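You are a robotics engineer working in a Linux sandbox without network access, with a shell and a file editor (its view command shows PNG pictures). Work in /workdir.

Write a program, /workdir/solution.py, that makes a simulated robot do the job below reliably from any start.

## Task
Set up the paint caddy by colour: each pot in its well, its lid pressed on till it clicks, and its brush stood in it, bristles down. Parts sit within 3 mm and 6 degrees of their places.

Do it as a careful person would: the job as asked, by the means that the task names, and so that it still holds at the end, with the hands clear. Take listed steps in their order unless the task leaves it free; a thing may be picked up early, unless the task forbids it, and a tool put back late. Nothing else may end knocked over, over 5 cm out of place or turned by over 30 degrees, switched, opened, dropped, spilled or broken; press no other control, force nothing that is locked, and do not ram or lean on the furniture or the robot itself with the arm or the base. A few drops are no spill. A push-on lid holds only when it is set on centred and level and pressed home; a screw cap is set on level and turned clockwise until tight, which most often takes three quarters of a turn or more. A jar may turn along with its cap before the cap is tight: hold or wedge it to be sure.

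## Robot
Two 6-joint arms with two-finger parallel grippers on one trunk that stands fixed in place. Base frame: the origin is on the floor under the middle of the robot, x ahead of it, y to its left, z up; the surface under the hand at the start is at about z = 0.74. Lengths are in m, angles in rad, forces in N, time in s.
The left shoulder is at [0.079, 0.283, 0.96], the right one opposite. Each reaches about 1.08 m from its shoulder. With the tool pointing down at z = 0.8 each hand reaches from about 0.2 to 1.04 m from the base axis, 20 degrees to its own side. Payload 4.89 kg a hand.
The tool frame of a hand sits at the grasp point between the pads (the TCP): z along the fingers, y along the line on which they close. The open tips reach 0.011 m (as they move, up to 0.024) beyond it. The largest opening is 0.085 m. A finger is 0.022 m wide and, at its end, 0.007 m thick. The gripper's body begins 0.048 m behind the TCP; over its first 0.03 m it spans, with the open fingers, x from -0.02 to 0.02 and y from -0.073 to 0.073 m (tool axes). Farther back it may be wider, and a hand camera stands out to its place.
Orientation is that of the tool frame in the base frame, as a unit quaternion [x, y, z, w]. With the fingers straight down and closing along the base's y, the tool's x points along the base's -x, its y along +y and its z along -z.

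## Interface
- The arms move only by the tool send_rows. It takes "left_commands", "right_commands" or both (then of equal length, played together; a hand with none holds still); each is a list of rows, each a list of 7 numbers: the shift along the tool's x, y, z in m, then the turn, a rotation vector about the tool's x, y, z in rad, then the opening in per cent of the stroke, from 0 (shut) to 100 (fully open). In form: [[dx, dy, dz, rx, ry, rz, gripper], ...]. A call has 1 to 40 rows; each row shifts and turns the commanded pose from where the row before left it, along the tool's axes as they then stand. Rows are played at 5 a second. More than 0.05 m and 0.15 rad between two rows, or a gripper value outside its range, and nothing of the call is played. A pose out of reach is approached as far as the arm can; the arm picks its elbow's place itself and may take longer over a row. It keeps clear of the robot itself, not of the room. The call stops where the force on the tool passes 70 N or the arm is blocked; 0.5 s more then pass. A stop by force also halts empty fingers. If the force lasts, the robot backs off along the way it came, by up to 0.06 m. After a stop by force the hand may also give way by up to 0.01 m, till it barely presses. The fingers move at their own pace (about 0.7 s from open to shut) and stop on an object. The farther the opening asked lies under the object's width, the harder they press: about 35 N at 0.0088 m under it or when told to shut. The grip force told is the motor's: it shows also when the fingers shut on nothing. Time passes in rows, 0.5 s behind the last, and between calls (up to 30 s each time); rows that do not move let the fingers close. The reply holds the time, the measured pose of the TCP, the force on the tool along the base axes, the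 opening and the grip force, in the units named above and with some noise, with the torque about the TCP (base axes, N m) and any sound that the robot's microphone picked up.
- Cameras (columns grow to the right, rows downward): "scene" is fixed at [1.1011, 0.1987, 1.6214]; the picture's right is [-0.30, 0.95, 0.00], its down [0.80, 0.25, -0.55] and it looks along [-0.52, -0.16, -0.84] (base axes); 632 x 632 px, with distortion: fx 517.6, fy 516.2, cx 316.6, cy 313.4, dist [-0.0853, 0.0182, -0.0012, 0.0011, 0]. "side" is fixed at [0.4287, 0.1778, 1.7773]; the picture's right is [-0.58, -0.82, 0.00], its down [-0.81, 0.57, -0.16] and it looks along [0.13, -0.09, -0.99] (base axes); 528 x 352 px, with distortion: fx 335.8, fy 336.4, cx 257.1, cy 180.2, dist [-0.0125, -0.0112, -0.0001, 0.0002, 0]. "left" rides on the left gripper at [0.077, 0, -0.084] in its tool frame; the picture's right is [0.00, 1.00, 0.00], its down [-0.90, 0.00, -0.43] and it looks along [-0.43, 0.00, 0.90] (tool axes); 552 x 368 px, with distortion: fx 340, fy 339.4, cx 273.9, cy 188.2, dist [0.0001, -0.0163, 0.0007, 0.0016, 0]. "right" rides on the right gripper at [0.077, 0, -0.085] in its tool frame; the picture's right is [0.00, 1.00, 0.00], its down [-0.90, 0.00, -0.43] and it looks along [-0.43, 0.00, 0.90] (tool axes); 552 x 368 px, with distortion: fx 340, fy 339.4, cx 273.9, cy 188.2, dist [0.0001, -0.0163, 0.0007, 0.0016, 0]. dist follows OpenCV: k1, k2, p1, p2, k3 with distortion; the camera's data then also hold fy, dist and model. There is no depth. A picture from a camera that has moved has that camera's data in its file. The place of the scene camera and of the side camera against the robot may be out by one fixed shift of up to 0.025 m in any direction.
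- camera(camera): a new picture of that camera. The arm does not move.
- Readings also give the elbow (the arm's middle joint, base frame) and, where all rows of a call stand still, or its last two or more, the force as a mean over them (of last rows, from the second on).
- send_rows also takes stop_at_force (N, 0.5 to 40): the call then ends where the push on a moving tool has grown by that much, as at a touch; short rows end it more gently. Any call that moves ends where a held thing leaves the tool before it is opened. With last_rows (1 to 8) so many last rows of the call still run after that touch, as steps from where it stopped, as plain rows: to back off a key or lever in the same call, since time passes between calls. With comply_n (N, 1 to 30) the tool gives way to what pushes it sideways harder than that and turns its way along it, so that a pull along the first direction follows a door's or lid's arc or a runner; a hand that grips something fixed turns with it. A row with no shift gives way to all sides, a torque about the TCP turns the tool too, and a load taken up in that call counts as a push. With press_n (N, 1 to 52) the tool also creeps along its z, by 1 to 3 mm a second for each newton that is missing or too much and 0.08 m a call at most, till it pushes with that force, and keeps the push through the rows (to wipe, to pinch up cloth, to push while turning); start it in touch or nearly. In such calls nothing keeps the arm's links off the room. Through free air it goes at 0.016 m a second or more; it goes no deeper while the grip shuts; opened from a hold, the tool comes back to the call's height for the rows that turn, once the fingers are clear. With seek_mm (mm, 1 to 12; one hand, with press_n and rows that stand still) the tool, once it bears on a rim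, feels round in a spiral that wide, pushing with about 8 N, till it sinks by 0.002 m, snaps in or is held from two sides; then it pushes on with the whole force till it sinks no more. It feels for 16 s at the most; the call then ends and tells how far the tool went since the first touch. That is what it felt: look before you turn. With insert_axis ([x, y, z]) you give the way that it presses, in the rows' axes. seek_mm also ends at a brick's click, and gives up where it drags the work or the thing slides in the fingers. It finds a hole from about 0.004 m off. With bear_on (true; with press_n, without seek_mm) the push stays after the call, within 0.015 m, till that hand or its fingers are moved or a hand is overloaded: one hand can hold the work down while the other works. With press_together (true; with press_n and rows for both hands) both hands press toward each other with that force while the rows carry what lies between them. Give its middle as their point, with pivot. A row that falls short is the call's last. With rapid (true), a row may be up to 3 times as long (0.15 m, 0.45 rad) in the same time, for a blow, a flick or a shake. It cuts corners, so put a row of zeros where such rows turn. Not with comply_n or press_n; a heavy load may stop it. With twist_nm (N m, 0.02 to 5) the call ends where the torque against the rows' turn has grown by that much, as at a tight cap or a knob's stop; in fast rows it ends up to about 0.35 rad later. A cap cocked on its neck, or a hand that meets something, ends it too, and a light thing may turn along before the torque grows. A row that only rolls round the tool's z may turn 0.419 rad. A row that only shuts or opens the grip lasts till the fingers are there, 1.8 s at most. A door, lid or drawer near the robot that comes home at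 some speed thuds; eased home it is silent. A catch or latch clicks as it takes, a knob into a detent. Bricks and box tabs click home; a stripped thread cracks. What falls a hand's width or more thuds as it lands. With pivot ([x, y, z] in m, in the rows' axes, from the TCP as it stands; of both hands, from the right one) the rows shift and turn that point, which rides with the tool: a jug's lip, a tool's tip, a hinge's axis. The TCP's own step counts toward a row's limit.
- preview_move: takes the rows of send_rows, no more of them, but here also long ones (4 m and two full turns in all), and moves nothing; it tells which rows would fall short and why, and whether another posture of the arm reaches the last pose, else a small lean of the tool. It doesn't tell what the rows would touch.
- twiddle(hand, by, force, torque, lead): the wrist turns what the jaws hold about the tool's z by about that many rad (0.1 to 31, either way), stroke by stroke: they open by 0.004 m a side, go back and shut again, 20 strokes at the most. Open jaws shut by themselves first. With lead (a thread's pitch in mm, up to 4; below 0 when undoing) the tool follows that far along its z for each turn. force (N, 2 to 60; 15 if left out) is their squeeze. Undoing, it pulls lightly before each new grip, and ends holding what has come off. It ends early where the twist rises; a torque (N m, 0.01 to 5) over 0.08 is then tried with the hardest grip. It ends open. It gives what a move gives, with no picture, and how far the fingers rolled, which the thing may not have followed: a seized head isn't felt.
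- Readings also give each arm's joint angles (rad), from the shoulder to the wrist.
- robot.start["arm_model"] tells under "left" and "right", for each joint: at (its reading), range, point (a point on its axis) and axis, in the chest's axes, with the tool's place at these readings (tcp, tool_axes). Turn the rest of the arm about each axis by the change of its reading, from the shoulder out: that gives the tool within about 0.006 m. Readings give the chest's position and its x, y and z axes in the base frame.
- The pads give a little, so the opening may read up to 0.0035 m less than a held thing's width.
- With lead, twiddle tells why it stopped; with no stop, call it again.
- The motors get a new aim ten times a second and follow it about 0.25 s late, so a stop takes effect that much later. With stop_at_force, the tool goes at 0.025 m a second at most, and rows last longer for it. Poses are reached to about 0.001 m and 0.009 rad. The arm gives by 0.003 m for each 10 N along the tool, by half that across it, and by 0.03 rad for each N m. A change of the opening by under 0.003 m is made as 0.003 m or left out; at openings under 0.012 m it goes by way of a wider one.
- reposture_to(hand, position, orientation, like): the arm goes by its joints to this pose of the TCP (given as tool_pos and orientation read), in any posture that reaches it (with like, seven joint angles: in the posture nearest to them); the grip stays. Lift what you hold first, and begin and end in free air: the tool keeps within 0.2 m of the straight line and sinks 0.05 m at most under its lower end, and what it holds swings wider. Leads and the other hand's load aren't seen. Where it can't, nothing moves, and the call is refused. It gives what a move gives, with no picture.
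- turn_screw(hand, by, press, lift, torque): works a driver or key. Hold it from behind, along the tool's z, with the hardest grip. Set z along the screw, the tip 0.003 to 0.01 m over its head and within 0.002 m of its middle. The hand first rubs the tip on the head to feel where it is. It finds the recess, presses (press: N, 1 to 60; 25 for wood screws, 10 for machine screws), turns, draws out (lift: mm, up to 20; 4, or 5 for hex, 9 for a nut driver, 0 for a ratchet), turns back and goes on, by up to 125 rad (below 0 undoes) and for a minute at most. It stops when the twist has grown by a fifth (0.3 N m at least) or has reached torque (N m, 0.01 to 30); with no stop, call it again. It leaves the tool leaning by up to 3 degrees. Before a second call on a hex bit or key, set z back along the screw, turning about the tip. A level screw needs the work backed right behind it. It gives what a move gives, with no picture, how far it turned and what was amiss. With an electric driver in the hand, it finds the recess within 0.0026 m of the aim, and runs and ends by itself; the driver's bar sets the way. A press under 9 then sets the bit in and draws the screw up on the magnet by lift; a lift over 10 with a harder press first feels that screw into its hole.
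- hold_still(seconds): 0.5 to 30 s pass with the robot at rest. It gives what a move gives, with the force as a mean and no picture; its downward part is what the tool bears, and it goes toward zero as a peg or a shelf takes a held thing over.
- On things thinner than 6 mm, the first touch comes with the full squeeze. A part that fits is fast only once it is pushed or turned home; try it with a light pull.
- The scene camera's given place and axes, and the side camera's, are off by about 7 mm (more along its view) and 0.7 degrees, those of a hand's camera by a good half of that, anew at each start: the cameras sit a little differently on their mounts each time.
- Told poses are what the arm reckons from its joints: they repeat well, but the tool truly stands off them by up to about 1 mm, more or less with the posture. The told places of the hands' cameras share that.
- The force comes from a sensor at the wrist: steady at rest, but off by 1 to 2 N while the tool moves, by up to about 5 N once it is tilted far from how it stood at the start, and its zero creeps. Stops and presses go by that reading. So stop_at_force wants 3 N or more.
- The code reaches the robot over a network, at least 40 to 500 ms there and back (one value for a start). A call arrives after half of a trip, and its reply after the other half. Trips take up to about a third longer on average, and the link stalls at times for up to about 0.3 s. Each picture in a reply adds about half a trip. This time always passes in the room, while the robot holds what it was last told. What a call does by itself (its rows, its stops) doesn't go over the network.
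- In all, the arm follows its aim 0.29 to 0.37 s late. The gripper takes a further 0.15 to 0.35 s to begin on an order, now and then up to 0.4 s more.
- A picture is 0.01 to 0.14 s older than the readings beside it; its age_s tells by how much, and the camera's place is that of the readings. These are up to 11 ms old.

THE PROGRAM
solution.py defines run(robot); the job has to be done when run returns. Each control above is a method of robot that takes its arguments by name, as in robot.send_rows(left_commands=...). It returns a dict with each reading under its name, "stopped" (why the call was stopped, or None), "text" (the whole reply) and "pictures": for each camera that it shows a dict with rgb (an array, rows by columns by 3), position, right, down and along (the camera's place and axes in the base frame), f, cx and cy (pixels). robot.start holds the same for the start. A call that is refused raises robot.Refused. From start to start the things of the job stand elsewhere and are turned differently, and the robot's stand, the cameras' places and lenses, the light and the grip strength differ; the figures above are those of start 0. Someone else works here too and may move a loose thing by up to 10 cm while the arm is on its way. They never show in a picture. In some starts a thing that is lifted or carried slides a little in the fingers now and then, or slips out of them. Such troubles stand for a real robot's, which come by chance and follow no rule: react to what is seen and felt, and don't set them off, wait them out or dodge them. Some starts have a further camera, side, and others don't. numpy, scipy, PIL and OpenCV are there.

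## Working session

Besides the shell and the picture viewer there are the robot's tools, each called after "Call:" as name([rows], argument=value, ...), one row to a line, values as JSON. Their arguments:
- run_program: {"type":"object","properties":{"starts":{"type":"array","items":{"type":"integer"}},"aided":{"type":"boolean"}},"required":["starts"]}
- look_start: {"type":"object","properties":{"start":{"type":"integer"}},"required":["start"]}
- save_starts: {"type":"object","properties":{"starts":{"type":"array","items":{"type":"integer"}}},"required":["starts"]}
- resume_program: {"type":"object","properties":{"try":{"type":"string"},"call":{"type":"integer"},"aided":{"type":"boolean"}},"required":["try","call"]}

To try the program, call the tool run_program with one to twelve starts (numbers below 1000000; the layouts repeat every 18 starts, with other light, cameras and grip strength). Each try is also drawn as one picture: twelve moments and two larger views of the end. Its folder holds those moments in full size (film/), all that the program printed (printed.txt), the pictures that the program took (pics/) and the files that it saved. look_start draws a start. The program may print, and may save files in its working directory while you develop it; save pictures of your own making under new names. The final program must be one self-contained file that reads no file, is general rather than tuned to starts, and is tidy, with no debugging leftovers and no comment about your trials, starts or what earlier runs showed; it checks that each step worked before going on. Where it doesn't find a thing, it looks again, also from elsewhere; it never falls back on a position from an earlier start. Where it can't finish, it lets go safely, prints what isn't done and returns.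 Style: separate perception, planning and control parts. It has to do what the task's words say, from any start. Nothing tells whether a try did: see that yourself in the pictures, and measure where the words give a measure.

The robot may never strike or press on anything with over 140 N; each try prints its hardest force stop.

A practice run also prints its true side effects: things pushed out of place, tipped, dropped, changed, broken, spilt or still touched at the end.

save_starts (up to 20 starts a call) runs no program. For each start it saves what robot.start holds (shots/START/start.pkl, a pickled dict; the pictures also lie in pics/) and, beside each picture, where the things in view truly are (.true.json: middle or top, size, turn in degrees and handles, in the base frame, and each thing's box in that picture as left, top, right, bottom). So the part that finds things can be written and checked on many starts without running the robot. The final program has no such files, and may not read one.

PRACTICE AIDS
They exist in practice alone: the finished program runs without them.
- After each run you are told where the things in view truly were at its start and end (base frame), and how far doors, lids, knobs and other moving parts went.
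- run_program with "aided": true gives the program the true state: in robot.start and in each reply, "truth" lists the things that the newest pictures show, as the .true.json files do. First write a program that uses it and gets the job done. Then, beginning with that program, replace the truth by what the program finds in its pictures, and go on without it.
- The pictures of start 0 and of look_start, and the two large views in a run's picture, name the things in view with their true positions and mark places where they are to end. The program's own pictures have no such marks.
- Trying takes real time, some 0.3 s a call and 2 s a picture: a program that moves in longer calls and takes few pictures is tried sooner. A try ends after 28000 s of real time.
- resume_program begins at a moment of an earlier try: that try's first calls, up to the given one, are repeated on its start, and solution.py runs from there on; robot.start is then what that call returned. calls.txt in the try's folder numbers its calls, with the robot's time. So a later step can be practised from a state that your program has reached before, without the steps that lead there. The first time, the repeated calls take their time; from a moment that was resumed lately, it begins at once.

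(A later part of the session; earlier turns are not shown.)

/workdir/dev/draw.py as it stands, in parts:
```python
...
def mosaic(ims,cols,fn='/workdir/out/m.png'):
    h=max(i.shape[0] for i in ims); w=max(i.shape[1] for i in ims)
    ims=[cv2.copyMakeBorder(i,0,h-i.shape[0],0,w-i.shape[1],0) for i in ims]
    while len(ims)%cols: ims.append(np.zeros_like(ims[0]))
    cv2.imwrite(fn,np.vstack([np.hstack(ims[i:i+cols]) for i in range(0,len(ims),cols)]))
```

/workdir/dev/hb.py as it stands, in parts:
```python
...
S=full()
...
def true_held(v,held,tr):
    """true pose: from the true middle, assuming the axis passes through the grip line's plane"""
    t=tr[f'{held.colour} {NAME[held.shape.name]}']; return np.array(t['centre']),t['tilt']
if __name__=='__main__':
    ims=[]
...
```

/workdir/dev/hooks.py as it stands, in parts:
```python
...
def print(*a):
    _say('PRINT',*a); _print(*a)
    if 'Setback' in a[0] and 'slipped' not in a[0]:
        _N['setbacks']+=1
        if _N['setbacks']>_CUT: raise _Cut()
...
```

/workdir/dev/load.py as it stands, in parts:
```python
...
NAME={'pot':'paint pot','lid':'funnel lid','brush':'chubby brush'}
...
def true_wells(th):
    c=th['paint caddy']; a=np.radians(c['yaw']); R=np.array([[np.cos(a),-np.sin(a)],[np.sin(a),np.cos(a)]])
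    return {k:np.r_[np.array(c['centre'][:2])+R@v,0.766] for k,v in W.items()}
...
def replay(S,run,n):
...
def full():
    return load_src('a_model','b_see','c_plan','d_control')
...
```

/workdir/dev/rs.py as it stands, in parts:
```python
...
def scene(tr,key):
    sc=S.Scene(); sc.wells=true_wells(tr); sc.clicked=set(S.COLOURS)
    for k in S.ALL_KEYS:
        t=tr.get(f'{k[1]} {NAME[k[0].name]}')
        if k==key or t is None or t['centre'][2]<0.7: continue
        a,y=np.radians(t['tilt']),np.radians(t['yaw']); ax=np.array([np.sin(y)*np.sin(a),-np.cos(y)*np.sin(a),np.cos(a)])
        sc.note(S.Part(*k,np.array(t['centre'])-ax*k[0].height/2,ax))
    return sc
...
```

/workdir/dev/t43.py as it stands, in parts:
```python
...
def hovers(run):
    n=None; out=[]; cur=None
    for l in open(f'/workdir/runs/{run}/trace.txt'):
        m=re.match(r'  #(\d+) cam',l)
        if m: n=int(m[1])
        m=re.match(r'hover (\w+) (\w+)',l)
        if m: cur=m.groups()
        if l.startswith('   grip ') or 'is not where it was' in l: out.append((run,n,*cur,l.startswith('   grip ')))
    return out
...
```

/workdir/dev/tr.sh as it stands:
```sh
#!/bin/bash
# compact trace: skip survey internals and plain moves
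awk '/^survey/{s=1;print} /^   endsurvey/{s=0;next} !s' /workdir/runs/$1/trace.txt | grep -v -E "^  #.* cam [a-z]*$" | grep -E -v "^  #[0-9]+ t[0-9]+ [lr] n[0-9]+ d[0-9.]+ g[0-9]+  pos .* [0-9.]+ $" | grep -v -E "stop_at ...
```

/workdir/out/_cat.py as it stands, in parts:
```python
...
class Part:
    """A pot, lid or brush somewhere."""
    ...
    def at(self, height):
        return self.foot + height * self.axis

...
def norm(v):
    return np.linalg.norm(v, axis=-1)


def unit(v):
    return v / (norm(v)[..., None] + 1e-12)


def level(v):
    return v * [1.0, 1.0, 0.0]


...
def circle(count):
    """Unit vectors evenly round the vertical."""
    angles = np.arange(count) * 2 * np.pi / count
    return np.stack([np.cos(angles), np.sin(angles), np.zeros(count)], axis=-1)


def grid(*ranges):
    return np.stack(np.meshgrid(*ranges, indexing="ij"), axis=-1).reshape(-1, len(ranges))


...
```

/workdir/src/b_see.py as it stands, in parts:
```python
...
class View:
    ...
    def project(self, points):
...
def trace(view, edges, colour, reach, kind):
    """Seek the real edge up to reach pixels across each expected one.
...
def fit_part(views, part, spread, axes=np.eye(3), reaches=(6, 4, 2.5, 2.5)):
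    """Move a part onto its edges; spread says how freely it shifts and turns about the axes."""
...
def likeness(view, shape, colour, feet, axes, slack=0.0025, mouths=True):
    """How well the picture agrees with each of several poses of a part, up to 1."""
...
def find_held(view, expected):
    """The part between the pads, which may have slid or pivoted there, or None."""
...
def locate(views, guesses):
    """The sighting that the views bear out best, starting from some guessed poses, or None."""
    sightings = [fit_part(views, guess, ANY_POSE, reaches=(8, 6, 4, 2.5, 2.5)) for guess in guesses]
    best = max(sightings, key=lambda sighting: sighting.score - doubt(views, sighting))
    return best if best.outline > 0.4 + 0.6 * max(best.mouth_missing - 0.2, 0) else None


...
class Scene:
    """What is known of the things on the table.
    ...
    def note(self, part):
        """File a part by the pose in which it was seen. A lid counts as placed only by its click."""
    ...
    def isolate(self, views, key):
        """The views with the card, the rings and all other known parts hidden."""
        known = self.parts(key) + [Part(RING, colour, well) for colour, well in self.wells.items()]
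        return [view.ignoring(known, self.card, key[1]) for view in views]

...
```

View /workdir/runs/020_start62/film.png

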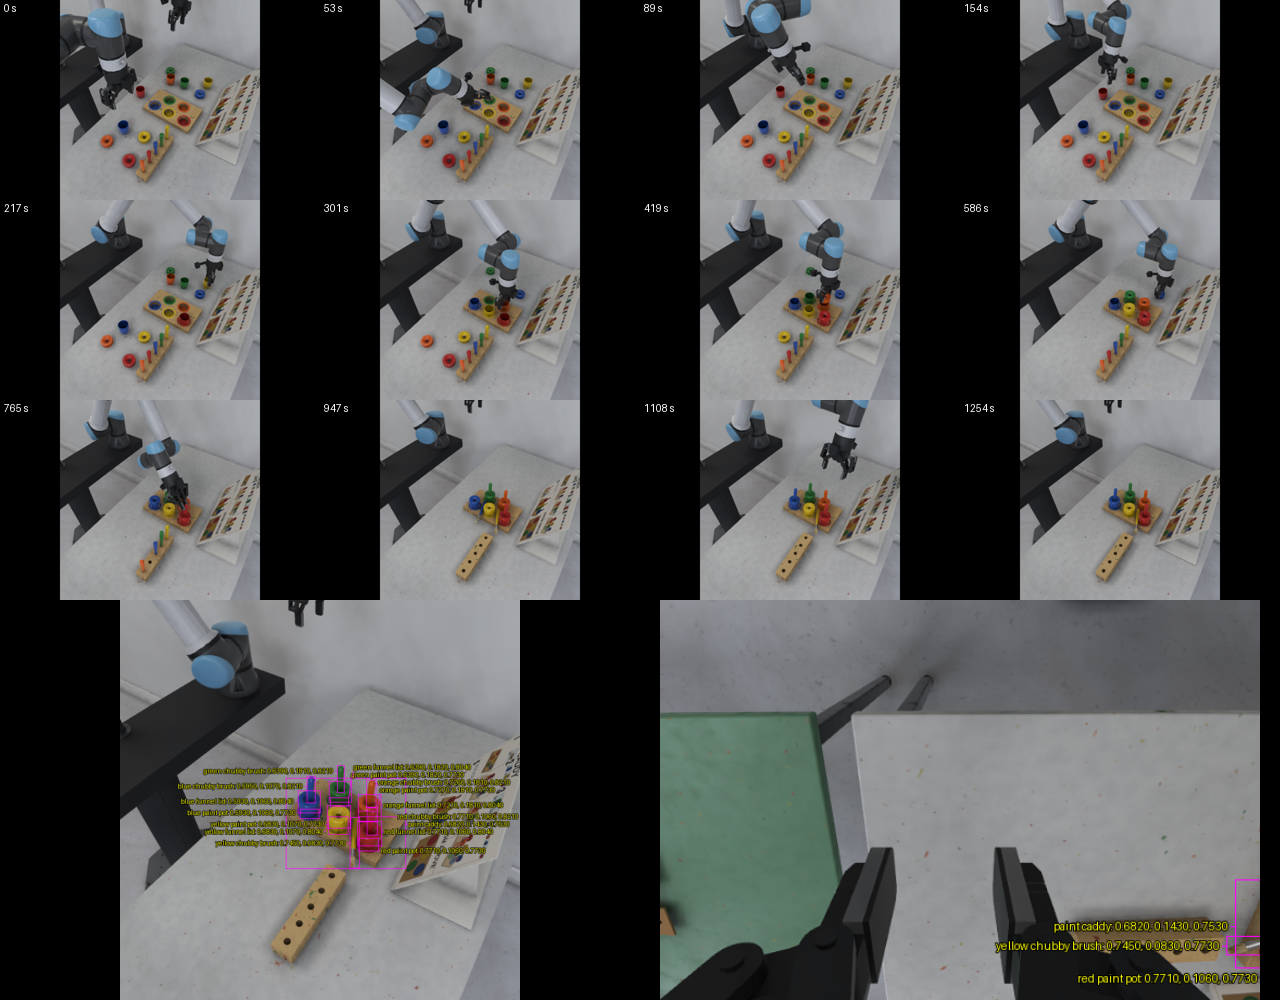

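```bash
cd /workdir/dev; for r in 60 61 62 63 64 65 66 67; do awk -v r=$r '/^install/{cur=$2" "$3} /^  #[0-9]+ cam/{n=$1} /^   grasped/{sl=$NF} /^   held in tool/&&cur~/brush/&&sl>25{print r,cur,n,"slant",sl,$0} /^   goal/&&cur~/brush/&&sl>25{print "          ",$0} /placed\?/&&cur~/brush/&&sl>25{print "       =>",$0}' ../runs/020_start$r/trace.txt; done | cut -c1-140
```

```text
60 orange brush #600 slant 38    held in tool [-6.8, -1.0, 21.1] tilt 1.0 err [0.9, -1.6, -0.2] true_tilt 1
              goal [0.6859, 0.0794, 0.749] err [-0.1, -1.6, 0.0] true_tilt 0
       =>    placed? orange brush True 1 err [2.9, -1.6, -1.0] true_tilt 1
61 blue brush #620 slant 37    held in tool [-7.2, 0.4, 20.0] tilt 2.2 err [1.7, -0.8, 0.1] true_tilt 1
              goal [0.7105, 0.0739, 0.749] err [1.5, -1.1, 0.0] true_tilt 0
       =>    placed? blue brush True 1 err [2.5, -1.1, -1.0] true_tilt 1
61 orange brush #747 slant 37    held in tool [-5.1, 0.2, 20.6] tilt 1.2 err [-0.1, -1.3, 0.1] true_tilt 1
              goal [0.5696, 0.0126, 0.749] err [-0.4, -2.4, 0.0] true_tilt 0
       =>    placed? orange brush True 1 err [0.6, -1.4, -1.0] true_tilt 0
62 red brush #495 slant 42    held in tool [-8.6, -1.0, 21.0] tilt 2.4 err [1.1, -1.2, 0.1] true_tilt 3
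              goal [0.7708, 0.1046, 0.749] err [-0.2, -1.4, 0.0] true_tilt 0
       =>    placed? red brush True 1 err [-0.2, -1.4, -1.0] true_tilt 0
62 blue brush #670 slant 37    held in tool [-5.7, 1.4, 18.9] tilt 2.8 err [-0.7, 0.5, -0.0] true_tilt 0
              goal [0.5923, 0.1081, 0.749] err [-0.7, 1.1, 0.0] true_tilt 0
       =>    placed? blue brush True 1 err [-2.7, 1.1, -1.0] true_tilt 5
       =>    placed? red brush True 5 err [-2.7, 2.1, -1.0] true_tilt 0
       =>    placed? yellow lid True 5 o0.42 m0.98 x0.02 tilt 1.0 err [-1.4, -0.9, 0.9] true_tilt 0 off [1.0, -2.0, 0.9]
       =>    placed? blue brush True 5 err [-2.3, 1.1, -1.0] true_tilt 5
       =>    placed? orange brush True 5 err [-1.5, 1.9, -1.0] true_tilt 0
       =>    placed? green brush True 5 err [-2.3, 1.9, -1.0] true_tilt 0
       =>    placed? red brush True 5 err [-2.7, 2.1, -1.0] true_tilt 0
       =>    placed? yellow lid True 5 o0.44 m1.00 x0.00 tilt 1.4 err [-1.5, -1.0, 0.5] true_tilt 0 off [0.9, -2.1, 0.5]
       =>    placed? blue brush True 5 err [-2.3, 1.1, -1.0] true_tilt 5
       =>    placed? orange brush True 5 err [-1.5, 1.9, -1.0] true_tilt 0
       =>    placed? green brush True 5 err [-2.3, 1.9, -1.0] true_tilt 0
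       =>    placed? red brush True 5 err [-2.7, 2.1, -1.0] true_tilt 0
       =>    placed? yellow lid True 5 o0.45 m0.97 x0.03 tilt 1.0 err [-1.6, -1.1, 0.2] true_tilt 0 off [0.9, -2.2, 0.2]
       =>    placed? blue brush True 5 err [-2.3, 1.1, -1.0] true_tilt 5
       =>    placed? orange brush True 5 err [-1.5, 1.9, -1.0] true_tilt 0
       =>    placed? green brush True 5 err [-2.3, 1.9, -1.0] true_tilt 0
63 green brush #476 slant 38    held in tool [-6.5, 0.4, 20.3] tilt 1.7 err [1.5, 1.8, 0.4] true_tilt 1
              goal [0.7302, -0.027, 0.749] err [1.2, 2.0, 0.0] true_tilt 0
       =>    placed? green brush True 1 err [3.2, 2.0, -1.0] true_tilt 0
63 red brush #614 slant 39    held in tool [-8.7, -1.1, 21.6] tilt 0.3 err [1.5, -1.3, -0.1] true_tilt 1
              goal [0.6214, 0.0776, 0.749] err [0.4, -0.4, 0.0] true_tilt 0
       =>    placed? red brush True 1 err [0.4, -0.4, -1.0] true_tilt 0
       =>    placed? red brush True 5 err [0.4, -0.4, -1.0] true_tilt 0
       =>    placed? yellow brush True 5 err [-1.0, -0.7, -1.0] true_tilt 0
       =>    placed? blue brush True 5 err [0.5, -1.0, -1.0] true_tilt 0
       =>    placed? orange brush True 5 err [0.9, -1.6, -1.0] true_tilt 0
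       =>    placed? green brush True 5 err [0.5, -1.9, -1.0] true_tilt 0
64 blue brush #567 slant 26    held in tool [-0.4, -0.1, 16.1] tilt 0.9 err [1.9, 1.1, -1.3] true_tilt 2
              goal [0.803, -0.0553, 0.749] err [1.0, 0.7, 0.0] true_tilt 0
       =>    placed? blue brush True 1 err [3.0, 1.7, -1.0] true_tilt 1
       =>    placed? green brush False 4 err [135.3, 174.0, 72.0] true_tilt 88
64 green brush #653 slant 36    held in tool [-6.3, 1.0, 19.6] tilt 2.6 err [1.2, 1.3, -0.5] true_tilt 1
              goal [0.7296, -0.0074, 0.749] err [1.6, 0.6, 0.0] true_tilt 0
       =>    placed? green brush True 1 err [0.6, 1.6, -1.0] true_tilt 3
       =>    placed? red brush True 5 err [1.5, 0.6, -1.0] true_tilt 0
       =>    placed? blue brush True 5 err [2.9, 2.8, -1.0] true_tilt 0
       =>    placed? orange brush True 5 err [2.9, 0.5, -1.0] true_tilt 0
       =>    placed? green brush True 5 err [0.6, 1.6, -1.0] true_tilt 3
65 red brush #417 slant 38    held in tool [-10.0, -1.7, 13.2] tilt 5.1 err [-5.1, -1.9, 8.7] true_tilt 1
              goal [0.8047, -0.0075, 0.749] err [2.7, 1.5, 0.0] true_tilt 0
65 red brush #426 slant 38    held in tool [-4.8, -1.4, 14.2] tilt 7.5 err [-2.7, -1.7, 3.9] true_tilt 5
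65 red brush #429 slant 38    held in tool [-4.8, -1.1, 12.2] tilt 1.2 err [-3.7, -1.9, 6.8] true_tilt 3
              goal [0.8044, -0.0076, 0.749] err [2.4, 1.4, 0.0] true_tilt 0
65 red brush #439 slant 38    held in tool [-3.2, -1.3, 16.0] tilt 3.3 err [-0.3, -0.2, 2.4] true_tilt 2
              goal [0.8048, -0.0074, 0.749] err [2.8, 1.6, 0.0] true_tilt 0
       =>    placed? red brush False 1 err [-0.2, 0.6, -1.0] true_tilt 6
       =>    placed? red brush True 1 err [-0.2, 0.6, -1.0] true_tilt 6
65 green brush #584 slant 37    held in tool [-8.4, -0.3, 22.7] tilt 1.2 err [1.6, 0.0, 0.1] true_tilt 1
              goal [0.6734, 0.0713, 0.749] err [-0.6, 0.3, 0.0] true_tilt 0
       =>    placed? green brush True 1 err [0.4, 0.3, -1.0] true_tilt 0
65 blue brush #662 slant 44    held in tool [-6.1, 0.8, 25.0] tilt 0.5 err [2.5, 1.2, 0.2] true_tilt 1
              goal [0.6301, -0.0015, 0.749] err [2.1, 1.5, 0.0] true_tilt 0
       =>    placed? blue brush True 1 err [3.1, 1.5, -1.0] true_tilt 1
       =>    placed? red brush True 5 err [-2.1, -1.8, -1.0] true_tilt 7
       =>    placed? yellow brush True 5 err [-0.1, 2.8, -1.0] true_tilt 6
       =>    placed? blue brush True 5 err [3.1, 1.5, -1.0] true_tilt 1
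       =>    placed? orange brush True 5 err [1.0, -1.1, -1.0] true_tilt 0
       =>    placed? green brush True 5 err [2.2, 0.5, -1.0] true_tilt 0
67 blue brush #579 slant 38    held in tool [-8.7, 0.3, 20.3] tilt 0.3 err [0.2, 0.3, -0.1] true_tilt 0
              goal [0.7393, -0.1658, 0.749] err [0.3, 0.2, -1.0] true_tilt 0
       =>    placed? blue brush True 1 err [1.3, 0.2, -1.0] true_tilt 0
```

```bash
cd /workdir/dev; cat > t47.py <<'E'
from hb import *
ims=[]
def ov(v,parts,sc=4,pad=25):
    pts=[]
    for p,col in parts:
        for fn in (S.outline_edges,S.seam_edges):
            e=fn(p.shape,p.foot[None],p.axis[None],v.eye,64); pts+=[(q,col) for q in v.project(e.points[e.valid])]
        pts+=[(v.project(p.foot),(0,0,255))]
    a=np.array([q for q,_ in pts]); lo=np.maximum(a.min(0)-pad,0).astype(int); hi=np.minimum(a.max(0)+pad,[552,368]).astype(int)
    c=v.rgb[lo[1]:hi[1],lo[0]:hi[0]]
    im=(np.sqrt((c/np.percentile(c,99)).clip(0,1))*255).astype(np.uint8)
    im=np.ascontiguousarray(cv2.resize(im,None,fx=sc,fy=sc,interpolation=cv2.INTER_CUBIC)[...,::-1])
    for q,col in pts: cv2.circle(im,tuple(np.rint(((q-lo+.5)*sc-.5)*8).astype(int)),8,col,-1,cv2.LINE_AA,3)
    return im
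if __name__=='__main__':
  for run,n in (('020_start65',417),('020_start65',439),('020_start62',670),('020_start64',653),('020_start67',579)):
    v,held,tr=replay(S,run,n); c,tilt=true_held(v,held,tr)
    f=S.find_held(v,held)
    print(run,n,'expected err',((held.middle-c)*1e3).round(1),round(np.degrees(held.tilt),1),'found',((f.middle-c)*1e3).round(1),round(np.degrees(f.tilt),1),tilt)
    ims.append(ov(v,[(f,(255,0,255))]))
  mosaic(ims,5)
E
python t47.py; ./tr.sh 020_start65 170 | awk '/^install yellow brush/{p=1} /^install green brush/{p=0} p' | head -30
```

```text
020_start65 417 expected err [1.1 2.1 1.1] 0.3 found [-5.1 -1.9  8.7] 5.1 1
020_start65 439 expected err [-4.1 -1.2  6.4] 0.4 found [-0.3 -0.2  2.4] 3.3 2
020_start62 670 expected err [ 1.6  0.6 -1. ] 0.1 found [-0.7  0.5 -0. ] 2.8 0
020_start64 653 expected err [ 1.5  0.1 -0.8] 0.2 found [ 1.2  1.3 -0.5] 2.6 1
020_start67 579 expected err [ 0.8 -0.3 -0.6] 0.3 found [ 0.2  0.3 -0.1] 0.3 0
install yellow brush
hover yellow brush
   grip right lean 0 roll 0.98 gap 29.0 err [1.5, 0.0, 0.0] true_tilt 0
   grasped o0.69 m0.00 x0.00 tilt 0.9 slant 0
insert right
aim right
   held in tool [1.0, -0.0, 11.8] tilt 0.6 err [0.2, -0.2, 2.0] true_tilt 1
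   goal [0.7164, -0.0047, 0.749] err [1.4, 1.3, 0.0] true_tilt 0
   lined up: foot-goal [0.2, -0.3, 69.8] tilt 0.1
  #497 t739 r n24 d59.8 g0 sf6 pos [0.7167, -0.0052, 0.8918] F [-0.8, -1.2, -1.0] w 0.0168 38.0 
  #498 t741 r n18 d21.1 g0 sf6 pos [0.717, -0.0053, 0.8852] F [-0.8, -1.1, -0.2] w 0.0168 38.2 STOP r11 FORCE
confirm right yellow brush
   placed? yellow brush True 1 err [2.4, 1.3, -1.0] true_tilt 0
```

View /workdir/out/m.png

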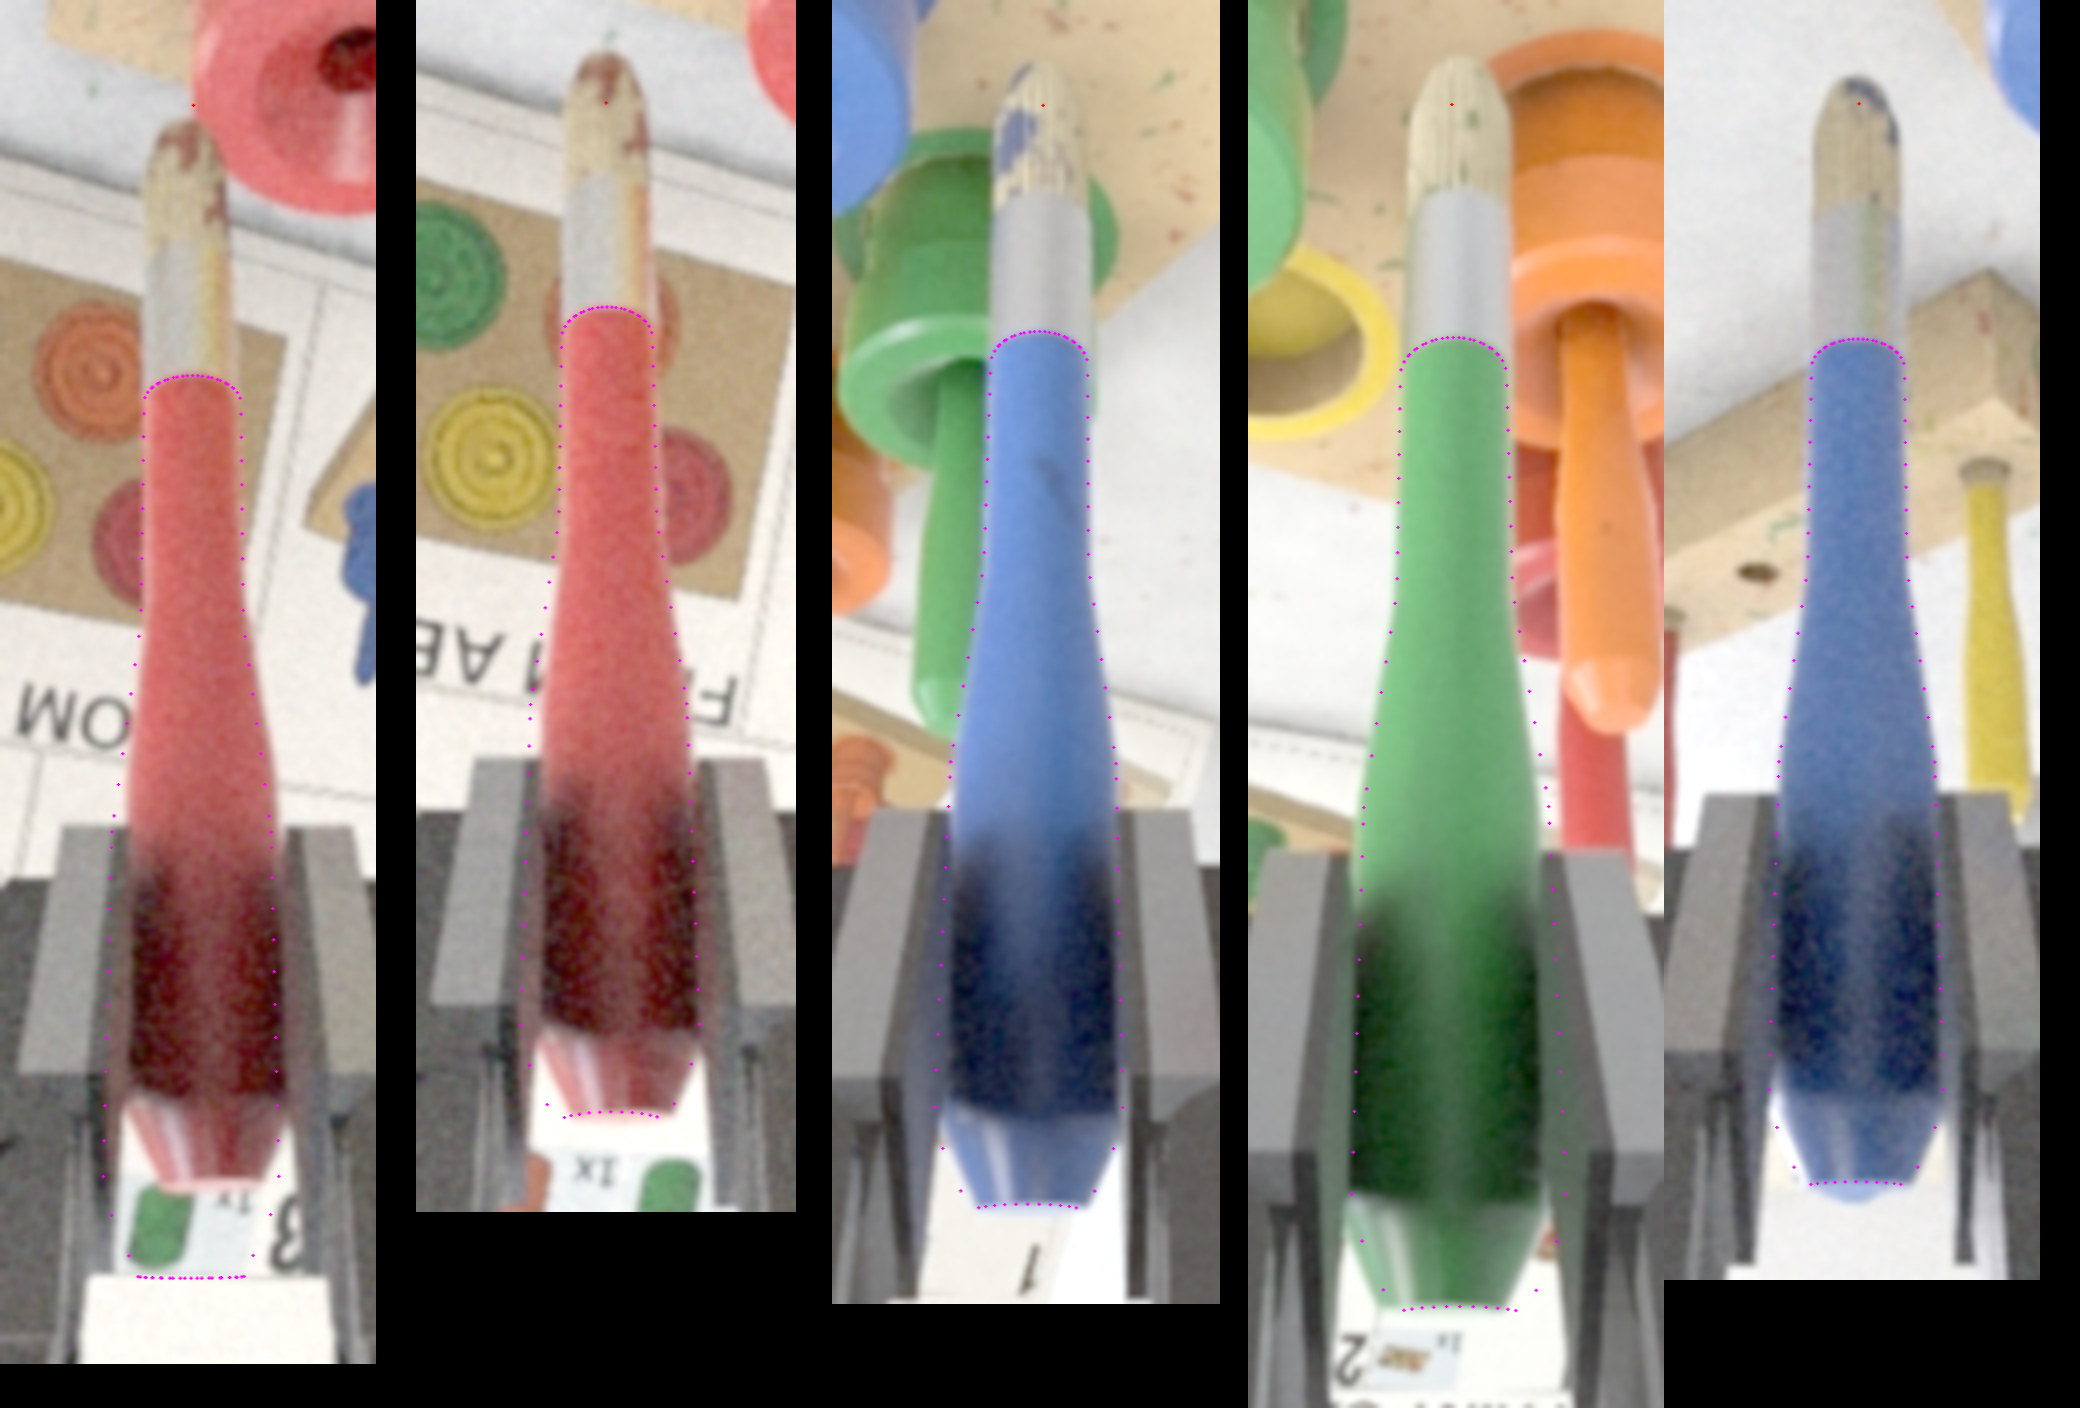

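```bash
cd /workdir/dev; cat > sb.py <<'E'
"""standing-brush test set"""
from load import *; from draw import *
import re, ast, os
S=full()
def cases(run):
    cams=[]; out=[]
    for l in open(f'/workdir/runs/{run}/trace.txt'):
        m=re.match(r'  #(\d+) cam',l)
        if m: cams.append(int(m[1]))
        m=re.match(r'   placed\? (\w+) brush (\w+) (\d+) err (\[.*\]) true_tilt (\d+)',l)
        if m:
            e=np.array(ast.literal_eval(m[4]))/1e3
            if S.norm(e)<.008: out.append((run,m[1],m[2]=='True',cams[-int(m[3]):],e,int(m[5])))
    return out
def scene(tr,key):
    sc=S.Scene(); sc.wells=true_wells(tr); sc.clicked=set(S.COLOURS)
    for k in S.ALL_KEYS:
        t=tr.get(f'{k[1]} {NAME[k[0].name]}')
        if k==key or t is None or t['centre'][2]<0.7: continue
        if t['tilt']<10: sc.note(S.Part(*k,np.array(t['centre'])-S.UP*k[0].height/2))
    return sc
_V={}
def load(c):
    run,col,ok,ns,e,tilt=c
    if (run,ns[0]) not in _V: _V.clear(); _V[run,ns[0]]=[replay(S,run,n) for n in ns]
    vs=_V[run,ns[0]]; tr=vs[-1][2]
    goal=S.Part(S.BRUSH,col,np.array(tr[f'{col} chubby brush']['centre'])+e-[0,0,.071])
    return scene(tr,goal.key),[v for v,_,_ in vs],goal,tr
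def allcases(prefs=('018','019','020')):
    return [c for r in sorted(os.listdir('/workdir/runs')) if r.startswith(prefs) for c in cases(r)]
def measure(views,goal,spread):
    hole=goal.at(.057); lean=np.arange(-.2,.201,.0125)
    axes=S.unit(S.grid(lean,lean,[1])); feet=hole-.057*axes
    score=sum(S.likeness(v,S.BRUSH,goal.colour,feet,axes,.001) for v in views)/len(views)
    b=np.argmax(score-.3*S.norm(S.level(axes)))
    p=S.replace(goal,foot=feet[b],axis=axes[b])
    s=S.fit_part(views,p,spread,reaches=(4,2.5,2.5))
    return p,score[b],s
if __name__=='__main__':
    R=[]
    for c in allcases(tuple(sys.argv[1:])):
        sc,views,goal,tr=load(c); iso=sc.isolate(views,goal.key)
        p,score,s=measure(iso,goal,S.RACKED)
        top=(s.part.at(.135)-goal.at(.135))*1e3
        R.append((len(views),c[5],np.degrees(p.tilt),np.degrees(s.part.tilt),S.norm(top[:2]),score,s.outline))
        if c[5]>1 or R[-1][2]>2.6 or R[-1][4]>4: print(c[:4],'true',c[5],'grid %.1f fit %.1f top %.1f score %.2f o %.2f'%R[-1][2:],top.round(1))
    R=np.array(R)
    for sel in (R[:,0]==1,R[:,0]>1):
        r=R[sel&(R[:,1]<=1)]; print(len(r)); print(np.percentile(r[:,2:],(0,10,50,90,97,100),axis=0).round(2))
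E
time python sb.py 019 020
```

```text
('019_start48', 'blue', True, [491, 494, 497, 500, 503]) true 0 grid 3.0 fit 0.5 top 3.1 score 0.53 o 1.00 [ 0.1 -3.1  1.7]
('019_start50', 'blue', False, [394]) true 0 grid 6.5 fit 7.9 top 5.9 score 0.64 o 0.73 [ 5.8 -1.1 -0.2]
('019_start50', 'blue', True, [396]) true 0 grid 11.4 fit 11.2 top 4.6 score 0.64 o 0.73 [ 0.7  4.6 -1.4]
('019_start50', 'yellow', True, [446]) true 0 grid 4.3 fit 4.2 top 8.6 score 0.11 o 0.07 [ 8.4 -1.9 -0.2]
('019_start51', 'yellow', True, [535, 538, 541, 544, 547]) true 0 grid 3.6 fit 1.4 top 3.2 score 0.20 o 1.00 [-0.6  3.1  0.7]
('019_start52', 'green', True, [505]) true 0 grid 10.6 fit 11.3 top 14.5 score 0.08 o 0.10 [ 0.6 14.5 -1.4]
('019_start52', 'orange', True, [529]) true 0 grid 4.2 fit 4.1 top 7.0 score 0.17 o 0.00 [-5.9  3.7 -0.2]
('019_start52', 'blue', True, [536, 539, 542, 545, 548]) true 0 grid 4.5 fit 0.6 top 4.3 score 0.27 o 1.00 [-2.  -3.8  0.9]
('019_start52', 'orange', True, [536, 539, 542, 545, 548]) true 0 grid 2.9 fit 1.7 top 4.4 score 0.18 o 0.95 [-4.4 -0.8  0.2]
('019_start54', 'orange', True, [538]) true 0 grid 8.6 fit 8.6 top 11.7 score 0.08 o 0.00 [11.6 -1.9 -0.9]
('019_start58', 'blue', True, [519, 522, 525, 528, 531]) true 0 grid 3.6 fit 0.2 top 3.7 score 0.28 o 0.99 [-0.  -3.7  0.9]
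('020_start60', 'blue', True, [642, 645, 648, 651, 654]) true 0 grid 3.2 fit 0.6 top 2.9 score 0.31 o 1.00 [ 2.3 -1.8  0.4]
('020_start60', 'green', True, [642, 645, 648, 651, 654]) true 0 grid 4.3 fit 5.8 top 8.0 score 0.14 o 0.68 [ 1.   8.  -0.4]
('020_start61', 'blue', True, [631]) true 1 grid 10.5 fit 12.2 top 10.1 score 0.64 o 0.70 [ 6.8 -7.4 -1.1]
('020_start61', 'orange', True, [758]) true 0 grid 7.2 fit 7.2 top 6.8 score 0.21 o 0.10 [ 6.8 -0.1 -0.6]
('020_start62', 'red', True, [506]) true 0 grid 6.6 fit 8.7 top 7.5 score 0.64 o 0.70 [ 5.9 -4.6 -0. ]
('020_start62', 'blue', True, [681]) true 5 grid 3.2 fit 3.9 top 2.7 score 0.11 o 0.07 [ 1.2  2.4 -0.2]
('020_start62', 'red', True, [687, 690, 693, 696, 699]) true 0 grid 3.0 fit 0.6 top 3.4 score 0.41 o 0.97 [ 1.6 -3.   0.9]
('020_start62', 'blue', True, [687, 690, 693, 696, 699]) true 5 grid 4.3 fit 3.3 top 6.8 score 0.19 o 0.98 [6.8 0.8 1.4]
('020_start62', 'green', True, [687, 690, 693, 696, 699]) true 0 grid 3.0 fit 0.3 top 3.0 score 0.20 o 0.98 [ 0.7 -2.9  1.1]
('020_start62', 'red', True, [727, 730, 733, 736, 739]) true 0 grid 3.0 fit 0.2 top 3.4 score 0.41 o 0.93 [ 1.5 -3.   0.7]
('020_start62', 'blue', True, [727, 730, 733, 736, 739]) true 5 grid 5.0 fit 3.0 top 7.0 score 0.22 o 0.97 [7.  0.8 1. ]
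('020_start62', 'orange', True, [727, 730, 733, 736, 739]) true 0 grid 3.0 fit 0.7 top 2.8 score 0.39 o 0.99 [ 0.9 -2.7  0.9]
('020_start62', 'green', True, [727, 730, 733, 736, 739]) true 0 grid 3.6 fit 0.4 top 3.0 score 0.20 o 0.98 [ 1.  -2.8  0.9]
('020_start62', 'blue', True, [767, 770, 773, 776, 779]) true 5 grid 4.3 fit 2.8 top 6.5 score 0.20 o 1.00 [6.5 0.5 0.6]
('020_start62', 'orange', True, [767, 770, 773, 776, 779]) true 0 grid 3.0 fit 0.5 top 2.9 score 0.41 o 0.99 [ 0.9 -2.7  0.8]
('020_start62', 'green', True, [767, 770, 773, 776, 779]) true 0 grid 3.6 fit 0.7 top 3.1 score 0.20 o 1.00 [ 0.6 -3.1  0.5]
('020_start63', 'green', True, [487]) true 0 grid 8.3 fit 9.8 top 7.2 score 0.53 o 0.60 [ 6.6 -2.8 -0.5]
('020_start64', 'green', True, [668]) true 3 grid 8.6 fit 9.1 top 12.7 score 0.43 o 0.57 [12.6 -1.4 -0.7]
('020_start64', 'green', True, [672, 675, 678, 681, 684]) true 3 grid 2.9 fit 2.9 top 4.2 score 0.17 o 1.00 [ 4.2 -0.3  0.3]
('020_start65', 'red', False, [451]) true 6 grid 10.6 fit 8.4 top 11.7 score 0.53 o 0.80 [11.6  1.3 -1.1]
('020_start65', 'red', True, [453]) true 6 grid 3.2 fit 3.8 top 5.9 score 0.43 o 0.80 [ 5.9 -0.7 -0.5]
('020_start65', 'green', True, [595]) true 0 grid 7.6 fit 7.7 top 10.8 score 0.11 o 0.03 [ 7.2 -8.1 -0.7]
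('020_start65', 'red', True, [682, 685, 688, 691, 694]) true 7 grid 9.6 fit 7.4 top 11.1 score 0.44 o 0.86 [10.3  4.   0.1]
('020_start65', 'yellow', True, [682, 685, 688, 691, 694]) true 6 grid 6.6 fit 5.6 top 9.4 score 0.12 o 0.89 [ 6.9 -6.4  0.7]
('020_start66', 'green', True, [484, 487, 490, 493]) true 5 grid 5.6 fit 4.3 top 6.0 score 0.10 o 0.73 [ 3.9 -4.6  0.7]
('020_start66', 'green', True, [572, 575, 578, 581, 584]) true 4 grid 6.1 fit 4.8 top 8.5 score 0.39 o 1.00 [ 6.3 -5.7  0.4]
('020_start67', 'blue', True, [592]) true 0 grid 9.5 fit 10.9 top 10.4 score 0.53 o 0.63 [  2.4 -10.1  -0.8]
('020_start67', 'green', True, [673]) true 0 grid 5.2 fit 5.2 top 7.0 score 0.08 o 0.00 [ 3.9 -5.8 -0.3]
('020_start67', 'green', True, [702, 705, 708, 711, 714]) true 0 grid 2.9 fit 1.0 top 3.0 score 0.20 o 0.95 [-0.1 -3.   0.7]
97
[[0.000e+00 1.000e-02 1.100e-01 0.000e+00 0.000e+00]
 [0.000e+00 5.000e-02 3.900e-01 0.000e+00 0.000e+00]
 [7.200e-01 5.700e-01 1.030e+00 5.100e-01 7.000e-01]
 [5.670e+00 5.950e+00 6.860e+00 6.800e-01 9.500e-01]
 [9.600e+00 1.090e+01 1.045e+01 6.800e-01 1.000e+00]
 [1.142e+01 1.223e+01 1.447e+01 6.800e-01 1.000e+00]]
107
[[0.   0.02 0.14 0.05 0.3 ]
 [0.   0.16 0.68 0.15 0.93]
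 [1.43 0.55 1.67 0.29 1.  ]
 [2.95 1.23 3.09 0.41 1.  ]
 [3.58 1.62 3.64 0.52 1.  ]
 [4.52 5.79 8.05 0.56 1.  ]]
real	0m25.857s
user	0m24.897s
sys	0m1.070s
```

```bash
cd /workdir/dev; cat > sb2.py <<'E'
from sb import *
def m2(views,goal):
    hole=goal.at(.057)
    axes=S.unit(S.UP+np.vstack([0*S.UP,.1*S.circle(6)]))
    return S.locate(views,[S.replace(goal,foot=hole-.057*a,axis=a) for a in axes])
R=[]
for c in allcases(tuple(sys.argv[1:])):
    if len(c[3])==1: continue
    sc,views,goal,tr=load(c); iso=sc.isolate(views,goal.key)
    s=m2(iso,goal)
    if s is None: print(c[:4],'NONE'); continue
    top=(s.part.at(.135)-goal.at(.135))*1e3; mid=(s.part.middle-goal.middle)*1e3
    R.append((c[5],np.degrees(s.part.tilt),S.norm(top[:2]),S.norm(mid[:2]),abs(mid[2]),s.outline))
    if c[5]>1 or R[-1][1]>1.8 or R[-1][2]>4 or R[-1][4]>3: print(c[:4],'true %d fit %.1f top %.1f mid %.1f dz %.1f o %.2f'%R[-1],top.round(1))
R=np.array(R); r=R[R[:,0]<=1]; print(len(r)); print(np.percentile(r[:,1:],(0,10,50,90,97,100),axis=0).round(2))
E
time python sb2.py 018 019 020
```

```text
('018_start39', 'blue', True, [616, 619, 622, 625, 628]) true 0 fit 1.9 top 0.6 mid 2.7 dz 0.4 o 0.60 [0.2 0.6 0.4]
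('018_start39', 'blue', True, [659, 662, 665, 668, 671]) true 0 fit 2.3 top 1.2 mid 3.8 dz 1.4 o 0.67 [0.2 1.2 1.4]
('018_start39', 'blue', True, [702, 705, 708, 711, 714]) true 0 fit 2.3 top 1.1 mid 3.6 dz 0.9 o 0.70 [0.1 1.1 0.9]
('018_start44', 'yellow', True, [533, 536, 539, 542]) true 4 fit 6.1 top 4.8 mid 2.2 dz 1.3 o 1.00 [ 3.1 -3.7  0.9]
('018_start44', 'yellow', True, [614, 617, 620, 623, 626]) true 4 fit 4.7 top 5.0 mid 0.3 dz 1.1 o 1.00 [ 3.1 -3.8  0.9]
('018_start45', 'orange', True, [491, 494, 497, 500, 503]) true 0 fit 2.4 top 2.3 mid 2.7 dz 0.2 o 0.93 [ 2.3 -0.2 -0.3]
('018_start47', 'yellow', True, [550, 553, 556, 559, 562]) true 5 fit 5.3 top 7.7 mid 2.7 dz 0.2 o 0.83 [ 7.4  2.  -0.1]
('018_start47', 'green', True, [550, 553, 556, 559, 562]) true 0 fit 2.4 top 1.2 mid 2.6 dz 0.2 o 0.97 [-1.1  0.6  0.1]
('019_start49', 'orange', True, [512, 515, 518, 521, 524]) true 0 fit 2.0 top 1.6 mid 3.1 dz 0.5 o 0.84 [-1.5 -0.7  0.4]
('019_start52', 'blue', True, [536, 539, 542, 545, 548]) true 0 fit 0.1 top 4.3 mid 4.4 dz 1.2 o 1.00 [-2.3 -3.7  1.2]
('019_start53', 'yellow', True, [496, 499, 502, 505, 508]) true 0 fit 1.8 top 0.7 mid 2.7 dz 1.3 o 0.97 [-0.2 -0.7  1.3]
('019_start55', 'green', True, [517, 520, 523, 526, 529]) true 0 fit 1.9 top 2.5 mid 4.6 dz 0.0 o 0.80 [ 1.1 -2.3 -0. ]
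('019_start57', 'blue', True, [498, 501, 504, 507, 510]) true 0 fit 2.7 top 1.7 mid 3.2 dz 1.0 o 0.83 [-1.5  0.7  0.9]
('019_start59', 'yellow', True, [502, 505, 508, 511, 514]) NONE
('020_start62', 'blue', True, [687, 690, 693, 696, 699]) true 5 fit 3.5 top 6.9 mid 3.2 dz 1.7 o 0.98 [6.8 0.8 1.5]
('020_start62', 'blue', True, [727, 730, 733, 736, 739]) true 5 fit 2.8 top 7.0 mid 3.9 dz 1.2 o 0.97 [7.  0.9 1.1]
('020_start62', 'blue', True, [767, 770, 773, 776, 779]) true 5 fit 2.4 top 6.5 mid 3.8 dz 0.8 o 1.00 [6.5 0.5 0.8]
('020_start64', 'green', True, [672, 675, 678, 681, 684]) true 3 fit 2.9 top 4.1 mid 1.6 dz 0.4 o 1.00 [ 4.1 -0.2  0.3]
('020_start64', 'orange', True, [858, 861, 864, 867, 870]) true 0 fit 1.9 top 1.0 mid 2.0 dz 0.1 o 1.00 [-0.8  0.6  0.1]
('020_start64', 'green', True, [858, 861, 864, 867, 870]) true 0 fit 2.4 top 1.5 mid 2.1 dz 0.2 o 1.00 [1.1 1.1 0.2]
('020_start64', 'orange', True, [902, 905, 908, 911, 914]) true 0 fit 1.9 top 1.0 mid 2.2 dz 0.2 o 0.94 [-0.9  0.4  0.2]
('020_start65', 'red', True, [682, 685, 688, 691, 694]) true 7 fit 6.1 top 10.5 mid 3.8 dz 1.3 o 0.90 [9.7 3.9 1. ]
('020_start65', 'yellow', True, [682, 685, 688, 691, 694]) true 6 fit 5.0 top 9.3 mid 4.3 dz 1.2 o 0.94 [ 6.8 -6.3  0.9]
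('020_start65', 'green', True, [682, 685, 688, 691, 694]) true 0 fit 3.2 top 0.8 mid 3.8 dz 1.4 o 0.99 [-0.8 -0.2  1.3]
('020_start66', 'green', True, [484, 487, 490, 493]) true 5 fit 3.9 top 6.1 mid 2.6 dz 0.9 o 0.73 [ 3.9 -4.7  0.7]
('020_start66', 'green', True, [572, 575, 578, 581, 584]) true 4 fit 4.6 top 8.4 mid 3.5 dz 0.7 o 1.00 [ 6.2 -5.7  0.5]
174
[[0.06 0.09 0.11 0.02 0.6 ]
 [0.17 0.53 0.84 0.2  0.93]
 [0.6  1.55 1.98 0.92 1.  ]
 [1.67 2.96 3.65 1.73 1.  ]
 [2.28 3.33 4.03 2.36 1.  ]
 [3.24 4.34 4.77 2.84 1.  ]]
real	1m7.906s
user	1m7.700s
sys	0m0.220s
```

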